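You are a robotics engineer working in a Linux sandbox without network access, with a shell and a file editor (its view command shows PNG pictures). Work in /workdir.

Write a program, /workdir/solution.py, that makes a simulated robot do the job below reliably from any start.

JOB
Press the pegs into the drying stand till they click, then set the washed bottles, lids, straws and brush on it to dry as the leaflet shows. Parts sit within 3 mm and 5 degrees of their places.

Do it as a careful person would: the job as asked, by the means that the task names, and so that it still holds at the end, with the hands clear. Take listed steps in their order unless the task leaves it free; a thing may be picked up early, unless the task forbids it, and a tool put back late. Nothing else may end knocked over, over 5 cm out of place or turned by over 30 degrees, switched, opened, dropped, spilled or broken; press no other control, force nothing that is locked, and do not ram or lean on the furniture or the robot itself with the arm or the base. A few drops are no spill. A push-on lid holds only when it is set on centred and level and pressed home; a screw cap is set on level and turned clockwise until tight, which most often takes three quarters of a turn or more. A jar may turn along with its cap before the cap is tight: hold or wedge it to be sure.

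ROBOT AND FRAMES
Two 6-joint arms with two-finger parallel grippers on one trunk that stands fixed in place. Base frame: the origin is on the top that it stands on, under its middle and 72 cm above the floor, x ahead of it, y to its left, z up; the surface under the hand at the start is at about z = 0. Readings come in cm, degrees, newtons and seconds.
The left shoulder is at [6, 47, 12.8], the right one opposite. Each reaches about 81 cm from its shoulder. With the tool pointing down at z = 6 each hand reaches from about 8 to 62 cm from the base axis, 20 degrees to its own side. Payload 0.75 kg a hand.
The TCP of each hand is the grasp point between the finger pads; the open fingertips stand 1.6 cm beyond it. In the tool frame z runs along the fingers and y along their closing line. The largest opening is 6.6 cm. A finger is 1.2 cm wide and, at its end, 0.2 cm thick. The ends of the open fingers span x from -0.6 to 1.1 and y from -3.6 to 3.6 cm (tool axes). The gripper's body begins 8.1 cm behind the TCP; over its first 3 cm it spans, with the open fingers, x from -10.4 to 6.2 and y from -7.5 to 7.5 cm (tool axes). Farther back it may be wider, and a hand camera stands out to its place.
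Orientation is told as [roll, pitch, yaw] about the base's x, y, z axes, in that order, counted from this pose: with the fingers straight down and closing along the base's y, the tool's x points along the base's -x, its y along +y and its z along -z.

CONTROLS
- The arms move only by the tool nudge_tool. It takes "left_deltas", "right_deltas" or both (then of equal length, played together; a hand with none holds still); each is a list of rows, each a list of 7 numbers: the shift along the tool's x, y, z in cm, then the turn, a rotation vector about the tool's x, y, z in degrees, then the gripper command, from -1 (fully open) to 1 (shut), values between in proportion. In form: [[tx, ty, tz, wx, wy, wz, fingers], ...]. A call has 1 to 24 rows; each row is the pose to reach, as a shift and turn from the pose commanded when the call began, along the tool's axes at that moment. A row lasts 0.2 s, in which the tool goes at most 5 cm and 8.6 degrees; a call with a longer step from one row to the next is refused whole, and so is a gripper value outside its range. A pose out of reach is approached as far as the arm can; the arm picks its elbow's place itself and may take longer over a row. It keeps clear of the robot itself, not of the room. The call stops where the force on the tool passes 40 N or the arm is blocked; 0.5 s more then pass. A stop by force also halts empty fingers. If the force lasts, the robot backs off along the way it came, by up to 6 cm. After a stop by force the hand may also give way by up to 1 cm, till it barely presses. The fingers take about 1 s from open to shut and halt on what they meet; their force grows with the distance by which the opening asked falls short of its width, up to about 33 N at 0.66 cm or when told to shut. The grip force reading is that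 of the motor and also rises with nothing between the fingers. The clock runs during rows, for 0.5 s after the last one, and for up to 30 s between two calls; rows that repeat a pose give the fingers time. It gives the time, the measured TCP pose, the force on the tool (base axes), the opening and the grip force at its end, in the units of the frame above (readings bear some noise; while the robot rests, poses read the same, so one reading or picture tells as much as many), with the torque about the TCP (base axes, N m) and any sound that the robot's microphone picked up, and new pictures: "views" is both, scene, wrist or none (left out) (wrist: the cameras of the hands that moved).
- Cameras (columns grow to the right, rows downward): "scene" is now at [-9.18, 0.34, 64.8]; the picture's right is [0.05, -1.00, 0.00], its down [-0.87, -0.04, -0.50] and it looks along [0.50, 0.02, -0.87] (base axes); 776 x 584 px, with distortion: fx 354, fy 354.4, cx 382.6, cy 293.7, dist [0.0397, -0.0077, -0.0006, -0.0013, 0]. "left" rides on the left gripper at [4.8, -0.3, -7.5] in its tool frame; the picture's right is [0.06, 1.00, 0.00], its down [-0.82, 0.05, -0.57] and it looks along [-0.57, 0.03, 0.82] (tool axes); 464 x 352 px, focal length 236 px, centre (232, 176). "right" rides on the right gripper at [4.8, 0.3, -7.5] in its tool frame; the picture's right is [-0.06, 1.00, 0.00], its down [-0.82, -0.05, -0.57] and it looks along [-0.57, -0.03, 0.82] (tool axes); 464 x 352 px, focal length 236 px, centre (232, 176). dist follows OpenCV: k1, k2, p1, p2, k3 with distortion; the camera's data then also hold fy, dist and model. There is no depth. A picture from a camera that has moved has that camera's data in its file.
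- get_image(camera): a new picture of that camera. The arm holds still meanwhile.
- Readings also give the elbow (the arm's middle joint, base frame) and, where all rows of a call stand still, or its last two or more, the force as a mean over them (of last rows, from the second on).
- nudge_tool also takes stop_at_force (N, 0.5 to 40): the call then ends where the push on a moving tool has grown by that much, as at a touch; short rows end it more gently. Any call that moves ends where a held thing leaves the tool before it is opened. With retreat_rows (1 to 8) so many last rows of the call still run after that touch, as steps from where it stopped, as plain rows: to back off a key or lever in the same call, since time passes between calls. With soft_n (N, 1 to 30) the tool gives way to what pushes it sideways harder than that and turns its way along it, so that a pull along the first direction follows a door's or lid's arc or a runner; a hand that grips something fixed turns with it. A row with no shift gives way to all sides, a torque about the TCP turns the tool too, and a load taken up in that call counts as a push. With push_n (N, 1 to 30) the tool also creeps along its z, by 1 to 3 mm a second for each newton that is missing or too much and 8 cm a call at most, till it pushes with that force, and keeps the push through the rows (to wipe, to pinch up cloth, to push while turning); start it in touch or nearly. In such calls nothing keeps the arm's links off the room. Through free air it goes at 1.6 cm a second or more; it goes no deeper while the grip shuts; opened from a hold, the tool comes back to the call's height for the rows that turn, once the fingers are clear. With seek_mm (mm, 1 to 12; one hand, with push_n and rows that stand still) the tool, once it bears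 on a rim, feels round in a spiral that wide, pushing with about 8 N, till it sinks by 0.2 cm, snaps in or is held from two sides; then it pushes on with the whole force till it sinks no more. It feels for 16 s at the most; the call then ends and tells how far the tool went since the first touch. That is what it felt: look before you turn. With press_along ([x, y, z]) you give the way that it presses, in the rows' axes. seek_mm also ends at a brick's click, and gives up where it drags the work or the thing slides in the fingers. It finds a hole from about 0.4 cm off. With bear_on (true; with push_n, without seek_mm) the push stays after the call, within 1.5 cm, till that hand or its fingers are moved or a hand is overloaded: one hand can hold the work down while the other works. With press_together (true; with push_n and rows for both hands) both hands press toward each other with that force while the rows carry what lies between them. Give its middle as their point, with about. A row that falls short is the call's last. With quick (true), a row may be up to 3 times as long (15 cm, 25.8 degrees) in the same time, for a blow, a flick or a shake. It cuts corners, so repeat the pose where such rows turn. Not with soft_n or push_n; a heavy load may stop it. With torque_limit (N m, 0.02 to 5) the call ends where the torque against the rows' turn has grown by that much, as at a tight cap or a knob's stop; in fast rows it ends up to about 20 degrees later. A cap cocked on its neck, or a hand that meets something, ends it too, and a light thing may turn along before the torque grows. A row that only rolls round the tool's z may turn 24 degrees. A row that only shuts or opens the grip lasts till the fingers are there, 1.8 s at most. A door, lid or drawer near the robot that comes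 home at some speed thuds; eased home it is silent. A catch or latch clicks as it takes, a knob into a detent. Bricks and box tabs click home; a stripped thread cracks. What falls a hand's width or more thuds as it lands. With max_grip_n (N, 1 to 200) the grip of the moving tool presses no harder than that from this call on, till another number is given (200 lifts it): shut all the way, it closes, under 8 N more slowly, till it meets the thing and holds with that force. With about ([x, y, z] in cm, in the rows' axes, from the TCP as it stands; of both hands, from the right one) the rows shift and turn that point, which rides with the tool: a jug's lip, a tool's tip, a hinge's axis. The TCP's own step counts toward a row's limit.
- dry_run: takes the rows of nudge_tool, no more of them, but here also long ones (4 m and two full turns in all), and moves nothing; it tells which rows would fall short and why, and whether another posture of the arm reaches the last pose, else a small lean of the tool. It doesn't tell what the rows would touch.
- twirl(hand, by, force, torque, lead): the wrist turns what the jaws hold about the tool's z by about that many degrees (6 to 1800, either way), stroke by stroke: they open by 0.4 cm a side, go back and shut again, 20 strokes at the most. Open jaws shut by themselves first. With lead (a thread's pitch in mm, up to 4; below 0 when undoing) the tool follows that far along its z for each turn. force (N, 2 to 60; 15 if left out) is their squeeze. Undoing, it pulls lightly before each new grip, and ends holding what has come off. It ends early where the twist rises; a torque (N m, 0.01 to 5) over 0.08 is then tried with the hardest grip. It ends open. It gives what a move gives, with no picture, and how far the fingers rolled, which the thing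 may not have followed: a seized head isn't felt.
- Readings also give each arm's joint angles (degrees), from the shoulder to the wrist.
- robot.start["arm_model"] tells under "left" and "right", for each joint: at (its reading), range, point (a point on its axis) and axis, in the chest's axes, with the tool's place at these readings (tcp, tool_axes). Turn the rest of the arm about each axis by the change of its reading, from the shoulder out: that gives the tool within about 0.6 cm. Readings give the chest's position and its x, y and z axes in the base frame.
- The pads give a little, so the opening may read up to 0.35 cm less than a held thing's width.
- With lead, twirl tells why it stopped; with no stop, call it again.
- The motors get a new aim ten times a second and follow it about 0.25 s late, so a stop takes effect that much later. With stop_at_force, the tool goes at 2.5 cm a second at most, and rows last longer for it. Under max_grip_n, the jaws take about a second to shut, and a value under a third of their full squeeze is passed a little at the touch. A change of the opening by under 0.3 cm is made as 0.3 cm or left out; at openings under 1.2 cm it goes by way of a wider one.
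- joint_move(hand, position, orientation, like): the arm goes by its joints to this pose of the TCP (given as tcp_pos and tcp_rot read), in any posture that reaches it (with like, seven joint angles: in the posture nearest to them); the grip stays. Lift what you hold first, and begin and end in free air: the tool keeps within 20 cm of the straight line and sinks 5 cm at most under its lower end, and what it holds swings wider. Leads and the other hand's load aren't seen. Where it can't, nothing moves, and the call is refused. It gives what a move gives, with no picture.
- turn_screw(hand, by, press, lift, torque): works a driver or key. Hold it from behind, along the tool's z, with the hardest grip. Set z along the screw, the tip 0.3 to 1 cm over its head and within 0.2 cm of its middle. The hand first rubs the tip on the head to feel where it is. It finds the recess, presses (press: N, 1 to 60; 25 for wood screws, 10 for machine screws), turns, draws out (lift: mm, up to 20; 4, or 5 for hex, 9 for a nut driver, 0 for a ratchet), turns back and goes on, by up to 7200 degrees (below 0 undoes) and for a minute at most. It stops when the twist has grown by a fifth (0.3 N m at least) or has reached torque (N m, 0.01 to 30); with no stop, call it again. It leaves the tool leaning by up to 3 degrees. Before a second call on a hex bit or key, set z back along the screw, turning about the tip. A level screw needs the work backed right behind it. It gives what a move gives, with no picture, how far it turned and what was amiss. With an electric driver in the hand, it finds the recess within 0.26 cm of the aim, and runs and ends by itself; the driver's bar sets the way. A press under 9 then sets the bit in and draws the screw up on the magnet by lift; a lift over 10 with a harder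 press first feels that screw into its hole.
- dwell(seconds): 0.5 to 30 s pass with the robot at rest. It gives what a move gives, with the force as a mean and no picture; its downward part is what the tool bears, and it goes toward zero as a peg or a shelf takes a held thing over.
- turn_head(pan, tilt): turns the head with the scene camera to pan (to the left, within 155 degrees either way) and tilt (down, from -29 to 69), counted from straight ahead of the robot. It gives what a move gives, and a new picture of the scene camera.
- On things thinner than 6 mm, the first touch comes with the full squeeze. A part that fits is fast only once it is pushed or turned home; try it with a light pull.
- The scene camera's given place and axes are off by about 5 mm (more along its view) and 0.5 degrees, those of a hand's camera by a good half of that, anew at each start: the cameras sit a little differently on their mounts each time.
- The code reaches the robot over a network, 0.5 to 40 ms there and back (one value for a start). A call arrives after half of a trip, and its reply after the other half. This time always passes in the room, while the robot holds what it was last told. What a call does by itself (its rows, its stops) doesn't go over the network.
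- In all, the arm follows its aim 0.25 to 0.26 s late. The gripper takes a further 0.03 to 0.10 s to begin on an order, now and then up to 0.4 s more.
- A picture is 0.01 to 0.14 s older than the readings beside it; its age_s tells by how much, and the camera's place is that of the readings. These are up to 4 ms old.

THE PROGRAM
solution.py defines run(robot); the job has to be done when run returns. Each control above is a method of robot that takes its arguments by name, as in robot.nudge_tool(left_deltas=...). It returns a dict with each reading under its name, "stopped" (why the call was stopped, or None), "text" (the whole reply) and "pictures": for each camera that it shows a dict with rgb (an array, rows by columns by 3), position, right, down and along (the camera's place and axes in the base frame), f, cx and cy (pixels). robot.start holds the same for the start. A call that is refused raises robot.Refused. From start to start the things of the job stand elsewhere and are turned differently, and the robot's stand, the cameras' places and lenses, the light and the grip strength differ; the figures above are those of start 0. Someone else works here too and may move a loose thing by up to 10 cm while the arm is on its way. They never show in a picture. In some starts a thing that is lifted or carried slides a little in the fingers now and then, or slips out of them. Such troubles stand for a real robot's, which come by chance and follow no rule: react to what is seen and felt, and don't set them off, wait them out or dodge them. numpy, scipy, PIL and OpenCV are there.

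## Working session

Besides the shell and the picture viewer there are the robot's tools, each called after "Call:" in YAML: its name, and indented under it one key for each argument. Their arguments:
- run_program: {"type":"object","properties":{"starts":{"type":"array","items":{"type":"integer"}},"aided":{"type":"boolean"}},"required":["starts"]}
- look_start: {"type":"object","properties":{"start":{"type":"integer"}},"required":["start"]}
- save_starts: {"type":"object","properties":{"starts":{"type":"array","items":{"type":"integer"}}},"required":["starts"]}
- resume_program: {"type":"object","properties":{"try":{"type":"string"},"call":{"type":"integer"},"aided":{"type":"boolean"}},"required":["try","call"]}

Start 0 reads:
clock: 0.0
left_tcp_pos: [30.14, 18.67, 27.4]
left_tcp_rot: [0.4, 0.3, 0.0]
left_wrist_force: [-0.2, 0.5, -0.8]
left_ft_torque: [0.02, 0.0, -0.01]
left_grip_width: 6.59
left_grasp_force: 0.2
left_joint angles: [49.5, 3.6, 0.0, 76.8, 0.0, 100.2, 49.5]
left_elbow: [11.12, 40.99, 42.4]
right_tcp_pos: [35.21, -3.85, 21.15]
right_tcp_rot: [-0.7, 0.5, 0.1]
right_wrist_force: [0.2, 0.5, 0.1]
right_ft_torque: [-0.01, -0.03, -0.01]
right_grip_width: 6.59
right_grasp_force: 0.1
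right_joint angles: [55.9, 40.1, 0.0, 32.0, 0.1, 108.8, 55.7]
right_elbow: [19.4, -27.19, 31.9]
chest position: [-0.01, 0.01, 12.82]
chest axes: [[1.0, 0.0, 0.0], [0.0, 1.0, 0.0], [0.0, 0.0, 1.0]]
head pan, tilt: [2.8, 60.3]
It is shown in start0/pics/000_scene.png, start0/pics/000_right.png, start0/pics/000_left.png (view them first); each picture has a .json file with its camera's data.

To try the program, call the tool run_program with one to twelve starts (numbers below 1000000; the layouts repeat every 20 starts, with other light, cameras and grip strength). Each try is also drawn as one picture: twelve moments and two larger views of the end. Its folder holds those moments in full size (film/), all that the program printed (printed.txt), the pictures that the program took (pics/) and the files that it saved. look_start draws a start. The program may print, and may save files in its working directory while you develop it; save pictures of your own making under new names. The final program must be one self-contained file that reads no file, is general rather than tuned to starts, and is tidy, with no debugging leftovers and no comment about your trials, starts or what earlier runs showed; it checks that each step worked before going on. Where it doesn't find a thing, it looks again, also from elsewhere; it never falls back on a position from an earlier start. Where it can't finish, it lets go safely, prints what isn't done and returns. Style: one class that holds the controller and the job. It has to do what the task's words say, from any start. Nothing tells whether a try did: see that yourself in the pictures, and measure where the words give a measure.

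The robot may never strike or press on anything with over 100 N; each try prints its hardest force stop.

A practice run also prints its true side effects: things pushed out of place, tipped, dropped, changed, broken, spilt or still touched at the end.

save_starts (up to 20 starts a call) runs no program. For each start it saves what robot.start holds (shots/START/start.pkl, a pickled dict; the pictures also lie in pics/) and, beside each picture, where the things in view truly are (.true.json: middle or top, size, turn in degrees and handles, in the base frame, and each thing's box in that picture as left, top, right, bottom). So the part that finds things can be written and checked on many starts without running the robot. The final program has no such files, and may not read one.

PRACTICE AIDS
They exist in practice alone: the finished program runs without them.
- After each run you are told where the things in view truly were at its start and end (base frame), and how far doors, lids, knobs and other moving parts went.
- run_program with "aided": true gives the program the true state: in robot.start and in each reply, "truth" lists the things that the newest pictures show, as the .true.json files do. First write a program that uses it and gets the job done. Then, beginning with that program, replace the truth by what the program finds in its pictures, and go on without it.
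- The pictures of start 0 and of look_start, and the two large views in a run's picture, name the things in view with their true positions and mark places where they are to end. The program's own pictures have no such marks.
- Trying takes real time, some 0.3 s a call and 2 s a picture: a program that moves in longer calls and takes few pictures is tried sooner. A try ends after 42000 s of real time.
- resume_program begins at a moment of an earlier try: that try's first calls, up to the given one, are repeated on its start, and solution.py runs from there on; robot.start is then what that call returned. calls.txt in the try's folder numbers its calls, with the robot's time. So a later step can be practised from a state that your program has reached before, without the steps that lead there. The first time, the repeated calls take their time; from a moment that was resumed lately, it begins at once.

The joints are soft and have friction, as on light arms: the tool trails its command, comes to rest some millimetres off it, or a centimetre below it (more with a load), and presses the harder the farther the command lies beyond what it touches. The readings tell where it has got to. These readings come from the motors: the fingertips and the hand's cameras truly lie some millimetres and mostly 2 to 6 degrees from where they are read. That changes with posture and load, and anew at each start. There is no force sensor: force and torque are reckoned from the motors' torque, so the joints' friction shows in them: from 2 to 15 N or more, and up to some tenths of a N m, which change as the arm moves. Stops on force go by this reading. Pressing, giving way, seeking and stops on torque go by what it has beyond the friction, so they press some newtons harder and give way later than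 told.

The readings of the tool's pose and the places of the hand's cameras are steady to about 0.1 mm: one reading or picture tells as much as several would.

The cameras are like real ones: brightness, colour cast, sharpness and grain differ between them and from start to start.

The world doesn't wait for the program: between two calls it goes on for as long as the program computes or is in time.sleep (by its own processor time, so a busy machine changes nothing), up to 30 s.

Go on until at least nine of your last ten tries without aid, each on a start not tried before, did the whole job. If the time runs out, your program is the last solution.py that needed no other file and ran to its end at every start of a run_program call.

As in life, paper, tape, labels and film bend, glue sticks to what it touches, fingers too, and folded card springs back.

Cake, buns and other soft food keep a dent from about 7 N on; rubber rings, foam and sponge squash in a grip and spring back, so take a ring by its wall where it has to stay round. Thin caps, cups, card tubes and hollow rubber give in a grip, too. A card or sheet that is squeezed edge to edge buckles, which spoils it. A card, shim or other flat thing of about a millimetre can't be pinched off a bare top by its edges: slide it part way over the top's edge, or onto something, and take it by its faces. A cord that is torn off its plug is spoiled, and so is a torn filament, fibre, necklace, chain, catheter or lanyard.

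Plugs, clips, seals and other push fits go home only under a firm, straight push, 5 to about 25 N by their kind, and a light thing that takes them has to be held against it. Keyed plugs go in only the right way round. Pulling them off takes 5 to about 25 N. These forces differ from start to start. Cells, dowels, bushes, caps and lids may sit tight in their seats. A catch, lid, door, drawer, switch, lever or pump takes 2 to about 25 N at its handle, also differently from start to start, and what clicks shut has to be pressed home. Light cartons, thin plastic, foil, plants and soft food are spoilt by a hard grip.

```bash
cd /workdir; ls -laR . | head -50; cat start0/pics/*.json; nproc; free -g; python3 -V
```

```text
.:
total 16
drwxr-xr-x  4 agent agent 4096 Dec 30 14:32 .
drwxr-xr-x 22 root  root  4096 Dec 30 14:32 ..
drwxr-xr-x  2 agent agent 4096 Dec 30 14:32 pics
drwxr-xr-x  3 agent agent 4096 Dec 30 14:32 start0

./pics:
total 8
drwxr-xr-x 2 agent agent 4096 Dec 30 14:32 .
drwxr-xr-x 4 agent agent 4096 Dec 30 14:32 ..

./start0:
total 12
drwxr-xr-x 3 agent agent 4096 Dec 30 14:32 .
drwxr-xr-x 4 agent agent 4096 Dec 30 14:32 ..
drwxr-xr-x 2 agent agent 4096 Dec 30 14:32 pics

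./start0/pics:
total 1012
drwxr-xr-x 2 agent agent   4096 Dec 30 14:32 .
drwxr-xr-x 3 agent agent   4096 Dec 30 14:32 ..
-rw-r--r-- 1 agent agent    194 Jan  1  1970 000_left.json
-rw-r--r-- 1 agent agent 238796 Jan  1  1970 000_left.png
-rw-r--r-- 1 agent agent    193 Jan  1  1970 000_right.json
-rw-r--r-- 1 agent agent 183873 Jan  1  1970 000_right.png
-rw-r--r-- 1 agent agent    273 Jan  1  1970 000_scene.json
-rw-r--r-- 1 agent agent 586109 Jan  1  1970 000_scene.png
{"position": [25.44, 18.34, 35.03], "right": [-0.0601, 0.9982, 0.0062], "down": [0.8197, 0.0458, 0.5709], "along": [0.5696, 0.0394, -0.821], "f": 236.3, "cx": 232.0, "cy": 176.0, "age_s": 0.047}{"position": [30.56, -3.5, 28.7], "right": [0.0568, 0.9983, -0.0137], "down": [0.822, -0.039, 0.5682], "along": [0.5667, -0.0435, -0.8229], "f": 236.3, "cx": 232.0, "cy": 176.0, "age_s": 0.021}{"position": [-9.18, 0.34, 64.8], "right": [0.0493, -0.9988, 0.0], "down": [-0.8672, -0.0428, -0.4962], "along": [0.4956, 0.0245, -0.8682], "f": 354.0, "cx": 382.6, "cy": 293.7, "fy": 354.4, "dist": [0.0397, -0.0077, -0.0006, -0.0013, 0], "model": "radial", "age_s": 0.026}2
               total        used        free      shared  buff/cache   available
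Mem:               3           0           3           0           0           3
Swap:              0           0           0
Python 3.13.15
```

View /workdir/start0/pics/000_scene.png

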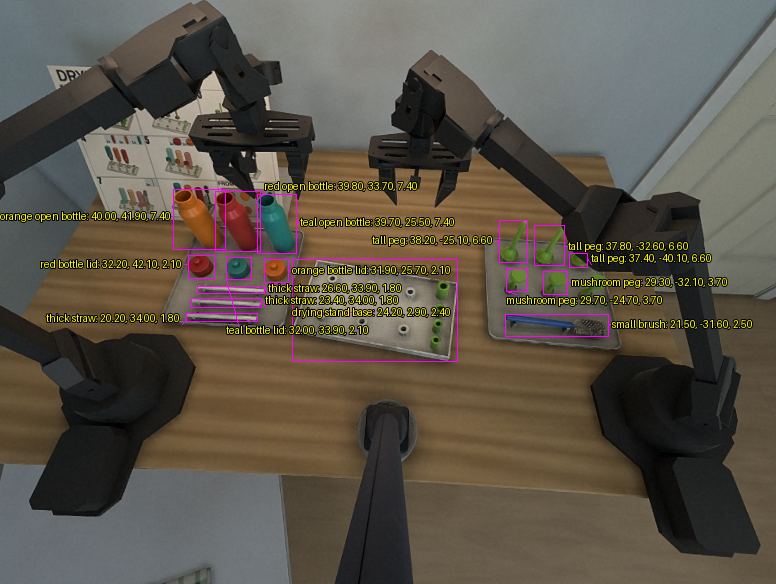

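View /workdir/start0/pics/000_right.png

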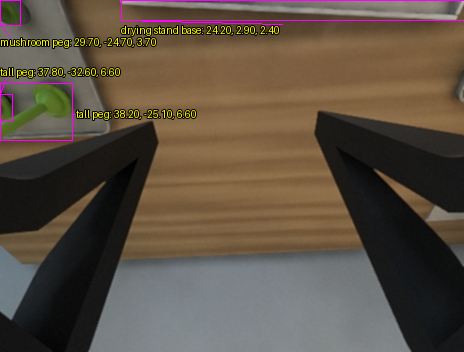

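View /workdir/start0/pics/000_left.png

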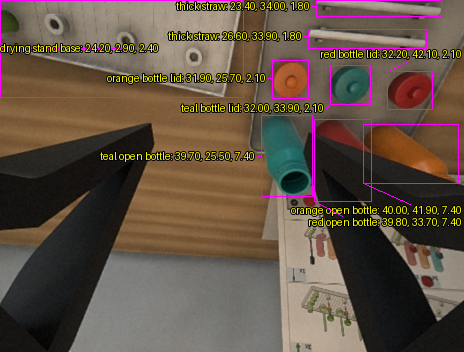

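Call:
save_starts:
  starts: [0,1,2,3,4,5,6,7,8,9,10,11,12,13,14,15,16,17,18,19]

```text
shots/0: start.pkl, pics/000_scene.true.json, pics/000_right.true.json, pics/000_left.true.json
shots/1: start.pkl, pics/000_scene.true.json, pics/000_right.true.json, pics/000_left.true.json
shots/2: start.pkl, pics/000_scene.true.json, pics/000_right.true.json, pics/000_left.true.json
shots/3: start.pkl, pics/000_scene.true.json, pics/000_right.true.json, pics/000_left.true.json
shots/4: start.pkl, pics/000_scene.true.json, pics/000_right.true.json, pics/000_left.true.json
shots/5: start.pkl, pics/000_scene.true.json, pics/000_right.true.json, pics/000_left.true.json
shots/6: start.pkl, pics/000_scene.true.json, pics/000_right.true.json, pics/000_left.true.json
shots/7: start.pkl, pics/000_scene.true.json, pics/000_right.true.json, pics/000_left.true.json
shots/8: start.pkl, pics/000_scene.true.json, pics/000_right.true.json, pics/000_left.true.json
shots/9: start.pkl, pics/000_scene.true.json, pics/000_right.true.json, pics/000_left.true.json
shots/10: start.pkl, pics/000_scene.true.json, pics/000_right.true.json, pics/000_left.true.json
shots/11: start.pkl, pics/000_scene.true.json, pics/000_right.true.json, pics/000_left.true.json
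shots/12: start.pkl, pics/000_scene.true.json, pics/000_right.true.json, pics/000_left.true.json
shots/13: start.pkl, pics/000_scene.true.json, pics/000_right.true.json, pics/000_left.true.json
shots/14: start.pkl, pics/000_scene.true.json, pics/000_right.true.json, pics/000_left.true.json
shots/15: start.pkl, pics/000_scene.true.json, pics/000_right.true.json, pics/000_left.true.json
shots/16: start.pkl, pics/000_scene.true.json, pics/000_right.true.json, pics/000_left.true.json
shots/17: start.pkl, pics/000_scene.true.json, pics/000_right.true.json, pics/000_left.true.json
shots/18: start.pkl, pics/000_scene.true.json, pics/000_right.true.json, pics/000_left.true.json
shots/19: start.pkl, pics/000_scene.true.json, pics/000_right.true.json, pics/000_left.true.json
```

Call:
look_start:
  start: 1

```text
clock: 0.0
left_tcp_pos: [36.82, 20.01, 21.4]
left_tcp_rot: [0.4, 0.4, 0.0]
left_wrist_force: [0.0, 1.1, -0.4]
left_ft_torque: [-0.02, -0.01, -0.03]
left_grip_width: 6.59
left_grasp_force: 0.0
left_joint angles: [41.2, 10.2, 0.0, 79.6, 0.0, 90.8, 41.2]
left_elbow: [14.4, 39.59, 41.28]
right_tcp_pos: [34.35, -8.47, 21.23]
right_tcp_rot: [-0.5, 0.3, 0.1]
right_wrist_force: [-0.5, -0.9, -0.4]
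right_ft_torque: [0.01, 0.01, -0.01]
right_grip_width: 6.59
right_grasp_force: 0.1
right_joint angles: [53.7, 25.6, 0.0, 56.9, 0.0, 98.2, 53.5]
right_elbow: [16.91, -32.19, 37.29]
chest position: [0.0, -0.01, 12.8]
chest axes: [[1.0, 0.0, 0.0], [0.0, 1.0, 0.0], [0.0, 0.0, 1.0]]
head pan, tilt: [-0.8, 62.0]
pictures: runs/002_start1/pics/000_scene.png, runs/002_start1/pics/000_right.png, runs/002_start1/pics/000_left.png
```

```bash
cd /workdir; ls -R shots/0 runs; cat shots/0/pics/000_scene.true.json; python3 -c "
import pickle
d=pickle.load(open('shots/0/start.pkl','rb'))
for k,v in d.items():
    if k=='pictures':
        for c,p in v.items(): print(c,{a:(b if a!='rgb' else b.shape) for a,b in p.items()})
    else: print(k,':',v)
"
```

```text
runs:
002_start1

runs/002_start1:
pics

runs/002_start1/pics:
000_left.json
000_left.png
000_right.json
000_right.png
000_scene.json
000_scene.png

shots/0:
pics
start.pkl

shots/0/pics:
000_left.json
000_left.png
000_left.true.json
000_right.json
000_right.png
000_right.true.json
000_scene.json
000_scene.png
000_scene.true.json
{"time_s": 0.0, "things": [{"name": "drying stand base", "centre": [24.2, 2.9, 2.4], "size": [31.0, 17.0, 4.8], "yaw": -98.0, "tilt": 0, "foot_top_z": [0.0, 4.8], "box": [292, 259, 457, 361]}, {"name": "teal open bottle", "centre": [39.7, 25.5, 7.4], "size": [5.2, 5.2, 14.0], "yaw": -1.0, "tilt": 0, "foot_top_z": [0.4, 14.4], "box": [257, 194, 296, 253]}, {"name": "teal bottle lid", "centre": [32.0, 33.9, 2.1], "size": [4.5, 4.5, 3.3], "yaw": -1.0, "tilt": 0, "foot_top_z": [0.4, 3.7], "box": [226, 257, 251, 279]}, {"name": "thick straw", "centre": [20.2, 34.0, 1.8], "size": [0.8, 0.8, 14.0], "yaw": -1.0, "tilt": 90, "foot_top_z": [1.3, 2.3], "box": [186, 313, 257, 321]}, {"name": "orange open bottle",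 "centre": [40.0, 41.9, 7.4], "size": [5.2, 5.2, 14.0], "yaw": -1.0, "tilt": 0, "foot_top_z": [0.4, 14.4], "box": [173, 189, 225, 249]}, {"name": "orange bottle lid", "centre": [31.9, 25.7, 2.1], "size": [4.5, 4.5, 3.3], "yaw": -1.0, "tilt": 0, "foot_top_z": [0.4, 3.7], "box": [264, 259, 288, 282]}, {"name": "thick straw", "centre": [23.4, 34.0, 1.8], "size": [0.8, 0.8, 14.0], "yaw": -1.0, "tilt": 90, "foot_top_z": [1.3, 2.3], "box": [191, 298, 261, 307]}, {"name": "red open bottle", "centre": [39.8, 33.7, 7.4], "size": [5.2, 5.2, 14.0], "yaw": -1.0, "tilt": 0, "foot_top_z": [0.4, 14.4], "box": [215, 191, 260, 251]}, {"name": "red bottle lid", "centre": [32.2, 42.1, 2.1], "size": [4.5, 4.5, 3.3], "yaw": -1.0, "tilt": 0, "foot_top_z": [0.4, 3.7], "box": [188, 255, 214, 278]}, {"name": "thick straw", "centre": [26.6, 33.9, 1.8], "size": [0.8, 0.8, 14.0], "yaw": -1.0, "tilt": 90, "foot_top_z": [1.3, 2.3], "box": [197, 286, 264, 293]}, {"name": "small brush", "centre": [21.5, -31.6, 2.5], "size": [3.0, 3.0, 18.6], "yaw": 86.0, "tilt": 94, "foot_top_z": [0.4, 4.6], "box": [505, 314, 608, 336]}, {"name": "tall peg", "centre": [38.2, -25.1, 6.6], "size": [4.0, 4.0, 12.0], "yaw": -3.0, "tilt": 0, "foot_top_z": [0.6, 12.6], "box": [499, 220, 527, 262]}, {"name": "mushroom peg", "centre": [29.7, -24.7, 3.7], "size": [3.1, 3.1, 6.2], "yaw": -3.0, "tilt": 0, "foot_top_z": [0.6, 6.8], "box": [506, 268, 527, 291]}, {"name": "tall peg", "centre": [37.8, -32.6, 6.6], "size": [4.0, 4.0, 12.0], "yaw": -3.0, "tilt": 0, "foot_top_z": [0.6, 12.6], "box": [534, 225, 564, 265]}, {"name": "mushroom peg", "centre": [29.3, -32.1, 3.7], "size": [3.1, 3.1, 6.2], "yaw": -3.0, "tilt": 0, "foot_top_z": [0.6, 6.8], "box": [543, 271, 567, 294]}, {"name": "tall peg", "centre": [37.4, -40.1, 6.6], "size":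 [4.0, 4.0, 12.0], "yaw": -3.0, "tilt": 0, "foot_top_z": [0.6, 12.6], "box": [569, 253, 587, 267]}]}stopped : None
text : clock: 0.0
left_tcp_pos: [30.14, 18.67, 27.4]
left_tcp_rot: [0.4, 0.3, 0.0]
left_wrist_force: [-0.2, 0.5, -0.8]
left_ft_torque: [0.02, 0.0, -0.01]
left_grip_width: 6.59
left_grasp_force: 0.2
left_joint angles: [49.5, 3.6, 0.0, 76.8, 0.0, 100.2, 49.5]
left_elbow: [11.12, 40.99, 42.4]
right_tcp_pos: [35.21, -3.85, 21.15]
right_tcp_rot: [-0.7, 0.5, 0.1]
right_wrist_force: [0.2, 0.5, 0.1]
right_ft_torque: [-0.01, -0.03, -0.01]
right_grip_width: 6.59
right_grasp_force: 0.1
right_joint angles: [55.9, 40.1, 0.0, 32.0, 0.1, 108.8, 55.7]
right_elbow: [19.4, -27.19, 31.9]
chest position: [-0.01, 0.01, 12.82]
chest axes: [[1.0, 0.0, 0.0], [0.0, 1.0, 0.0], [0.0, 0.0, 1.0]]
head pan, tilt: [2.8, 60.3]
clock : 0.0
left_tcp_pos : [30.14, 18.67, 27.4]
left_tcp_rot : [0.4, 0.3, 0.0]
left_wrist_force : [-0.2, 0.5, -0.8]
left_ft_torque : [0.02, 0.0, -0.01]
left_grip_width : 6.59
left_grasp_force : 0.2
left_joint angles : [49.5, 3.6, 0.0, 76.8, 0.0, 100.2, 49.5]
left_elbow : [11.12, 40.99, 42.4]
right_tcp_pos : [35.21, -3.85, 21.15]
right_tcp_rot : [-0.7, 0.5, 0.1]
right_wrist_force : [0.2, 0.5, 0.1]
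right_ft_torque : [-0.01, -0.03, -0.01]
right_grip_width : 6.59
right_grasp_force : 0.1
right_joint angles : [55.9, 40.1, 0.0, 32.0, 0.1, 108.8, 55.7]
right_elbow : [19.4, -27.19, 31.9]
chest position : [-0.01, 0.01, 12.82]
chest axes : [[1.0, 0.0, 0.0], [0.0, 1.0, 0.0], [0.0, 0.0, 1.0]]
head pan, tilt : [2.8, 60.3]
scene {'position': array([-9.18,  0.34, 64.8 ]), 'right': array([ 0.0493, -0.9988,  0.    ]), 'down': array([-0.8672, -0.0428, -0.4962]), 'along': array([ 0.4956,  0.0245, -0.8682]), 'f': 354.0, 'cx': 382.6, 'cy': 293.7, 'fy': 354.4, 'dist': array([ 0.0397, -0.0077, -0.0006, -0.0013,  0.    ]), 'model': 'radial', 'age_s': 0.026, 'rgb': (584, 776, 3)}
right {'position': array([30.56, -3.5 , 28.7 ]), 'right': array([ 0.0568,  0.9983, -0.0137]), 'down': array([ 0.822 , -0.039 ,  0.5682]), 'along': array([ 0.5667, -0.0435, -0.8229]), 'f': 236.3, 'cx': 232.0, 'cy': 176.0, 'age_s': 0.021, 'rgb': (352, 464, 3)}
left {'position': array([25.44, 18.34, 35.03]), 'right': array([-0.0601,  0.9982,  0.0062]), 'down': array([0.8197, 0.0458, 0.5709]), 'along': array([ 0.5696,  0.0394, -0.821 ]), 'f': 236.3, 'cx': 232.0, 'cy': 176.0, 'age_s': 0.047, 'rgb': (352, 464, 3)}
arm_model : {'left': {'at': [49.54, 3.59, 0.0, 76.78, 0.02, 100.17, 49.48], 'range': [[-175.0, 175.0], [-104.0, 70.0], [0.0, 0.0], [2.0, 178.0], [-175.0, 175.0], [-105.0, 126.0], [-175.0, 175.0]], 'point': [[6.0, 47.0, -4.8], [6.0, 47.0, 0.0], [6.0, 47.0, 0.0], [11.07, 41.05, 29.57], [23.87, 26.04, 32.92], [30.27, 18.54, 34.59], [30.2, 18.62, 24.11]], 'axis': [[0.0, 0.0, -1.0], [0.7609, 0.6489, 0.0], [0.0, 0.0, 0.0], [0.7609, 0.6489, 0.0], [-0.6397, 0.7502, -0.1672], [0.7609, 0.6488, -0.0003], [0.0064, -0.007, 1.0]], 'slides': [False, False, False, False, False, False, False], 'tcp': [30.15, 18.68, 14.61], 'tool_axes':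 [[-1.0, 0.0004, 0.0056], [0.0004, 1.0, 0.007], [-0.0056, 0.007, -1.0]]}, 'right': {'at': [55.88, 40.11, 0.0, 31.96, 0.09, 108.83, 55.72], 'range': [[-175.0, 175.0], [-104.0, 70.0], [0.0, 0.0], [2.0, 178.0], [-175.0, 175.0], [-105.0, 126.0], [-175.0, 175.0]], 'point': [[6.0, -47.0, -4.8], [6.0, -47.0, 0.0], [6.0, -47.0, 0.0], [19.4, -27.23, 19.11], [30.07, -11.48, 25.27], [35.41, -3.6, 28.34], [35.31, -3.73, 17.87]], 'axis': [[0.0, 0.0, 1.0], [-0.8278, 0.561, 0.0], [0.0, 0.0, 0.0], [-0.8278, 0.561, 0.0], [0.5338, 0.7876, 0.3078], [-0.8281, 0.5606, 0.0014], [-0.01, -0.0122, -0.9999]], 'slides': [False, False, False, False, False, False, False], 'tcp': [35.22, -3.84, 8.37], 'tool_axes': [[-1.0, -0.0023, 0.0093], [-0.0024, 0.9999, -0.0122], [-0.0092, -0.0122, -0.9999]]}}
```

View /workdir/runs/002_start1/pics/000_scene.png

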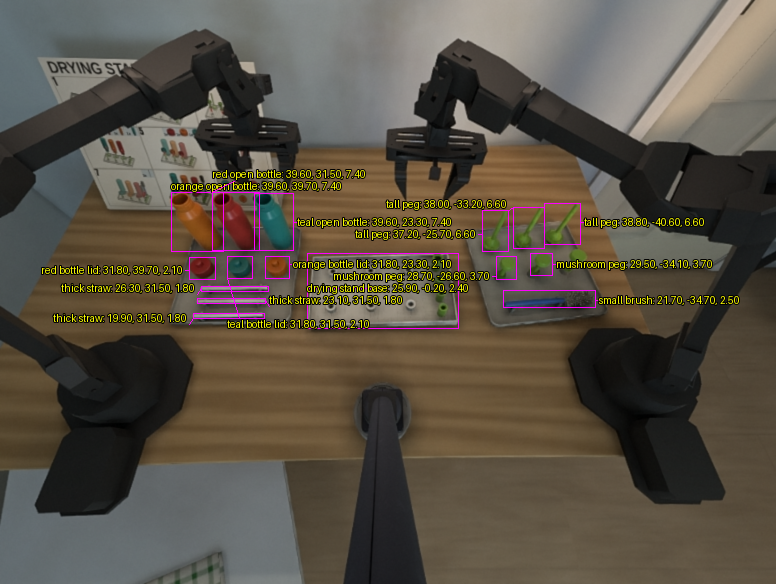

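```bash
cd /workdir; mkdir -p v; cat > mont.py <<'E'
import pickle,cv2,numpy as np,json
for g in range(0,20,10):
    ims=[]
    for s in range(g,g+10):
        d=pickle.load(open(f'shots/{s}/start.pkl','rb'))
        im=d['pictures']['scene']['rgb'][40:400,20:740].copy()
        cv2.putText(im,str(s),(5,25),0,0.9,(255,255,0),2)
        ims.append(im)
    m=np.vstack([np.hstack(ims[i:i+2]) for i in range(0,10,2)])
    cv2.imwrite(f'v/m{g}.png',m[...,::-1])
for s in range(20):
    t=json.load(open(f'shots/{s}/pics/000_scene.true.json'))['things']
    print(s)
    for x in sorted(t,key=lambda x:x['name']): print('   ',x['name'],x['centre'],x['size'],x['yaw'],x['tilt'])
E
python3 mont.py > v/all.txt; head -90 v/all.txt; grep 'stand base' v/all.txt
```

```text
0
    drying stand base [24.2, 2.9, 2.4] [31.0, 17.0, 4.8] -98.0 0
    mushroom peg [29.7, -24.7, 3.7] [3.1, 3.1, 6.2] -3.0 0
    mushroom peg [29.3, -32.1, 3.7] [3.1, 3.1, 6.2] -3.0 0
    orange bottle lid [31.9, 25.7, 2.1] [4.5, 4.5, 3.3] -1.0 0
    orange open bottle [40.0, 41.9, 7.4] [5.2, 5.2, 14.0] -1.0 0
    red bottle lid [32.2, 42.1, 2.1] [4.5, 4.5, 3.3] -1.0 0
    red open bottle [39.8, 33.7, 7.4] [5.2, 5.2, 14.0] -1.0 0
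    small brush [21.5, -31.6, 2.5] [3.0, 3.0, 18.6] 86.0 94
    tall peg [38.2, -25.1, 6.6] [4.0, 4.0, 12.0] -3.0 0
    tall peg [37.8, -32.6, 6.6] [4.0, 4.0, 12.0] -3.0 0
    tall peg [37.4, -40.1, 6.6] [4.0, 4.0, 12.0] -3.0 0
    teal bottle lid [32.0, 33.9, 2.1] [4.5, 4.5, 3.3] -1.0 0
    teal open bottle [39.7, 25.5, 7.4] [5.2, 5.2, 14.0] -1.0 0
    thick straw [20.2, 34.0, 1.8] [0.8, 0.8, 14.0] -1.0 90
    thick straw [23.4, 34.0, 1.8] [0.8, 0.8, 14.0] -1.0 90
    thick straw [26.6, 33.9, 1.8] [0.8, 0.8, 14.0] -1.0 90
1
    drying stand base [25.9, -0.2, 2.4] [31.0, 17.0, 4.8] -89.0 0
    mushroom peg [28.7, -26.6, 3.7] [3.1, 3.1, 6.2] 6.0 0
    mushroom peg [29.5, -34.1, 3.7] [3.1, 3.1, 6.2] 6.0 0
    orange bottle lid [31.8, 23.3, 2.1] [4.5, 4.5, 3.3] 0.0 0
    orange open bottle [39.6, 39.7, 7.4] [5.2, 5.2, 14.0] 0.0 0
    red bottle lid [31.8, 39.7, 2.1] [4.5, 4.5, 3.3] 0.0 0
    red open bottle [39.6, 31.5, 7.4] [5.2, 5.2, 14.0] 0.0 0
    small brush [21.7, -34.7, 2.5] [3.0, 3.0, 18.6] 95.0 94
    tall peg [37.2, -25.7, 6.6] [4.0, 4.0, 12.0] 6.0 0
    tall peg [38.0, -33.2, 6.6] [4.0, 4.0, 12.0] 6.0 0
    tall peg [38.8, -40.6, 6.6] [4.0, 4.0, 12.0] 6.0 0
    teal bottle lid [31.8, 31.5, 2.1] [4.5, 4.5, 3.3] 0.0 0
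    teal open bottle [39.6, 23.3, 7.4] [5.2, 5.2, 14.0] 0.0 0
    thick straw [19.9, 31.5, 1.8] [0.8, 0.8, 14.0] 0.0 90
    thick straw [23.1, 31.5, 1.8] [0.8, 0.8, 14.0] 0.0 90
    thick straw [26.3, 31.5, 1.8] [0.8, 0.8, 14.0] 0.0 90
2
    drying stand base [26.1, 0.7, 2.4] [31.0, 17.0, 4.8] -97.0 0
    mushroom peg [27.0, -29.5, 3.7] [3.1, 3.1, 6.2] 13.0 0
    mushroom peg [28.7, -36.8, 3.7] [3.1, 3.1, 6.2] 13.0 0
    orange bottle lid [32.0, 23.1, 2.1] [4.5, 4.5, 3.3] 0.0 0
    orange open bottle [39.7, 39.5, 7.4] [5.2, 5.2, 14.0] 0.0 0
    red bottle lid [31.9, 39.5, 2.1] [4.5, 4.5, 3.3] 0.0 0
    red open bottle [39.7, 31.3, 7.4] [5.2, 5.2, 14.0] 0.0 0
    small brush [21.1, -38.4, 2.5] [3.0, 3.0, 18.6] 102.0 94
    tall peg [35.3, -27.5, 6.6] [4.0, 4.0, 12.0] 13.0 0
    tall peg [37.0, -34.8, 6.6] [4.0, 4.0, 12.0] 13.0 0
    tall peg [38.7, -42.1, 6.6] [4.0, 4.0, 12.0] 13.0 0
    teal bottle lid [31.9, 31.3, 2.1] [4.5, 4.5, 3.3] 0.0 0
    teal open bottle [39.8, 23.1, 7.4] [5.2, 5.2, 14.0] 0.0 0
    thick straw [20.1, 31.2, 1.8] [0.8, 0.8, 14.0] 0.0 90
    thick straw [23.3, 31.3, 1.8] [0.8, 0.8, 14.0] 0.0 90
    thick straw [26.5, 31.3, 1.8] [0.8, 0.8, 14.0] 0.0 90
3
    drying stand base [23.9, -1.0, 2.4] [31.0, 17.0, 4.8] -83.0 0
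    mushroom peg [24.9, -29.4, 3.7] [3.1, 3.1, 6.2] 14.0 0
    mushroom peg [26.8, -36.6, 3.7] [3.1, 3.1, 6.2] 14.0 0
    orange bottle lid [31.6, 23.7, 2.1] [4.5, 4.5, 3.3] 1.0 0
    orange open bottle [39.2, 40.2, 7.4] [5.2, 5.2, 14.0] 1.0 0
    red bottle lid [31.4, 40.1, 2.1] [4.5, 4.5, 3.3] 1.0 0
    red open bottle [39.3, 32.0, 7.4] [5.2, 5.2, 14.0] 1.0 0
    small brush [19.2, -38.4, 2.5] [3.0, 3.0, 18.6] 103.0 94
    tall peg [33.2, -27.3, 6.6] [4.0, 4.0, 12.0] 14.0 0
    tall peg [35.0, -34.5, 6.6] [4.0, 4.0, 12.0] 14.0 0
    tall peg [36.9, -41.8, 6.6] [4.0, 4.0, 12.0] 14.0 0
    teal bottle lid [31.5, 31.9, 2.1] [4.5, 4.5, 3.3] 1.0 0
    teal open bottle [39.4, 23.8, 7.4] [5.2, 5.2, 14.0] 1.0 0
    thick straw [19.6, 31.8, 1.8] [0.8, 0.8, 14.0] 1.0 90
    thick straw [22.8, 31.8, 1.8] [0.8, 0.8, 14.0] 1.0 90
    thick straw [26.0, 31.9, 1.8] [0.8, 0.8, 14.0] 1.0 90
4
    drying stand base [25.5, -1.5, 2.4] [31.0, 17.0, 4.8] -88.0 0
    mushroom peg [29.4, -27.4, 3.7] [3.1, 3.1, 6.2] -3.0 0
    mushroom peg [29.0, -34.9, 3.7] [3.1, 3.1, 6.2] -3.0 0
    orange bottle lid [31.8, 23.3, 2.1] [4.5, 4.5, 3.3] 0.0 0
    orange open bottle [39.6, 39.7, 7.4] [5.2, 5.2, 14.0] 0.0 0
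    red bottle lid [31.8, 39.7, 2.1] [4.5, 4.5, 3.3] 0.0 0
    red open bottle [39.6, 31.5, 7.4] [5.2, 5.2, 14.0] 0.0 0
    small brush [21.2, -34.2, 2.5] [3.0, 3.0, 18.6] 86.0 94
    tall peg [37.9, -27.9, 6.6] [4.0, 4.0, 12.0] -3.0 0
    tall peg [37.5, -35.3, 6.6] [4.0, 4.0, 12.0] -3.0 0
    tall peg [37.1, -42.8, 6.6] [4.0, 4.0, 12.0] -3.0 0
    teal bottle lid [31.8, 31.5, 2.1] [4.5, 4.5, 3.3] 0.0 0
    teal open bottle [39.6, 23.3, 7.4] [5.2, 5.2, 14.0] 0.0 0
    thick straw [19.9, 31.5, 1.8] [0.8, 0.8, 14.0] 0.0 90
    thick straw [23.1, 31.5, 1.8] [0.8, 0.8, 14.0] 0.0 90
    thick straw [26.3, 31.5, 1.8] [0.8, 0.8, 14.0] 0.0 90
5
    drying stand base [26.2, -0.1, 2.4] [31.0, 17.0, 4.8] -86.0 0
    mushroom peg [28.1, -29.2, 3.7] [3.1, 3.1, 6.2] 9.0 0
    mushroom peg [29.2, -36.7, 3.7] [3.1, 3.1, 6.2] 9.0 0
    orange bottle lid [31.2, 26.0, 2.1] [4.5, 4.5, 3.3] -4.0 0
    drying stand base [24.2, 2.9, 2.4] [31.0, 17.0, 4.8] -98.0 0
    drying stand base [25.9, -0.2, 2.4] [31.0, 17.0, 4.8] -89.0 0
    drying stand base [26.1, 0.7, 2.4] [31.0, 17.0, 4.8] -97.0 0
    drying stand base [23.9, -1.0, 2.4] [31.0, 17.0, 4.8] -83.0 0
    drying stand base [25.5, -1.5, 2.4] [31.0, 17.0, 4.8] -88.0 0
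    drying stand base [26.2, -0.1, 2.4] [31.0, 17.0, 4.8] -86.0 0
    drying stand base [24.4, -0.3, 2.4] [31.0, 17.0, 4.8] -81.0 0
    drying stand base [26.5, 1.0, 2.4] [31.0, 17.0, 4.8] -94.0 0
    drying stand base [25.6, 0.5, 2.4] [31.0, 17.0, 4.8] -92.0 0
    drying stand base [26.5, -0.7, 2.4] [31.0, 17.0, 4.8] -90.0 0
    drying stand base [24.3, 0.0, 2.4] [31.0, 17.0, 4.8] -92.0 0
    drying stand base [26.2, -0.6, 2.4] [31.0, 17.0, 4.8] -96.0 0
    drying stand base [25.7, 0.3, 2.4] [31.0, 17.0, 4.8] -90.0 0
    drying stand base [25.7, 0.0, 2.4] [31.0, 17.0, 4.8] -78.0 0
    drying stand base [24.7, 1.4, 2.4] [31.0, 17.0, 4.8] -92.0 0
    drying stand base [25.7, 1.1, 2.4] [31.0, 17.0, 4.8] -92.0 0
    drying stand base [24.1, 1.7, 2.4] [31.0, 17.0, 4.8] -87.0 0
    drying stand base [25.1, 2.4, 2.4] [31.0, 17.0, 4.8] -89.0 0
    drying stand base [25.5, 2.6, 2.4] [31.0, 17.0, 4.8] -90.0 0
    drying stand base [24.9, -0.1, 2.4] [31.0, 17.0, 4.8] -81.0 0
```

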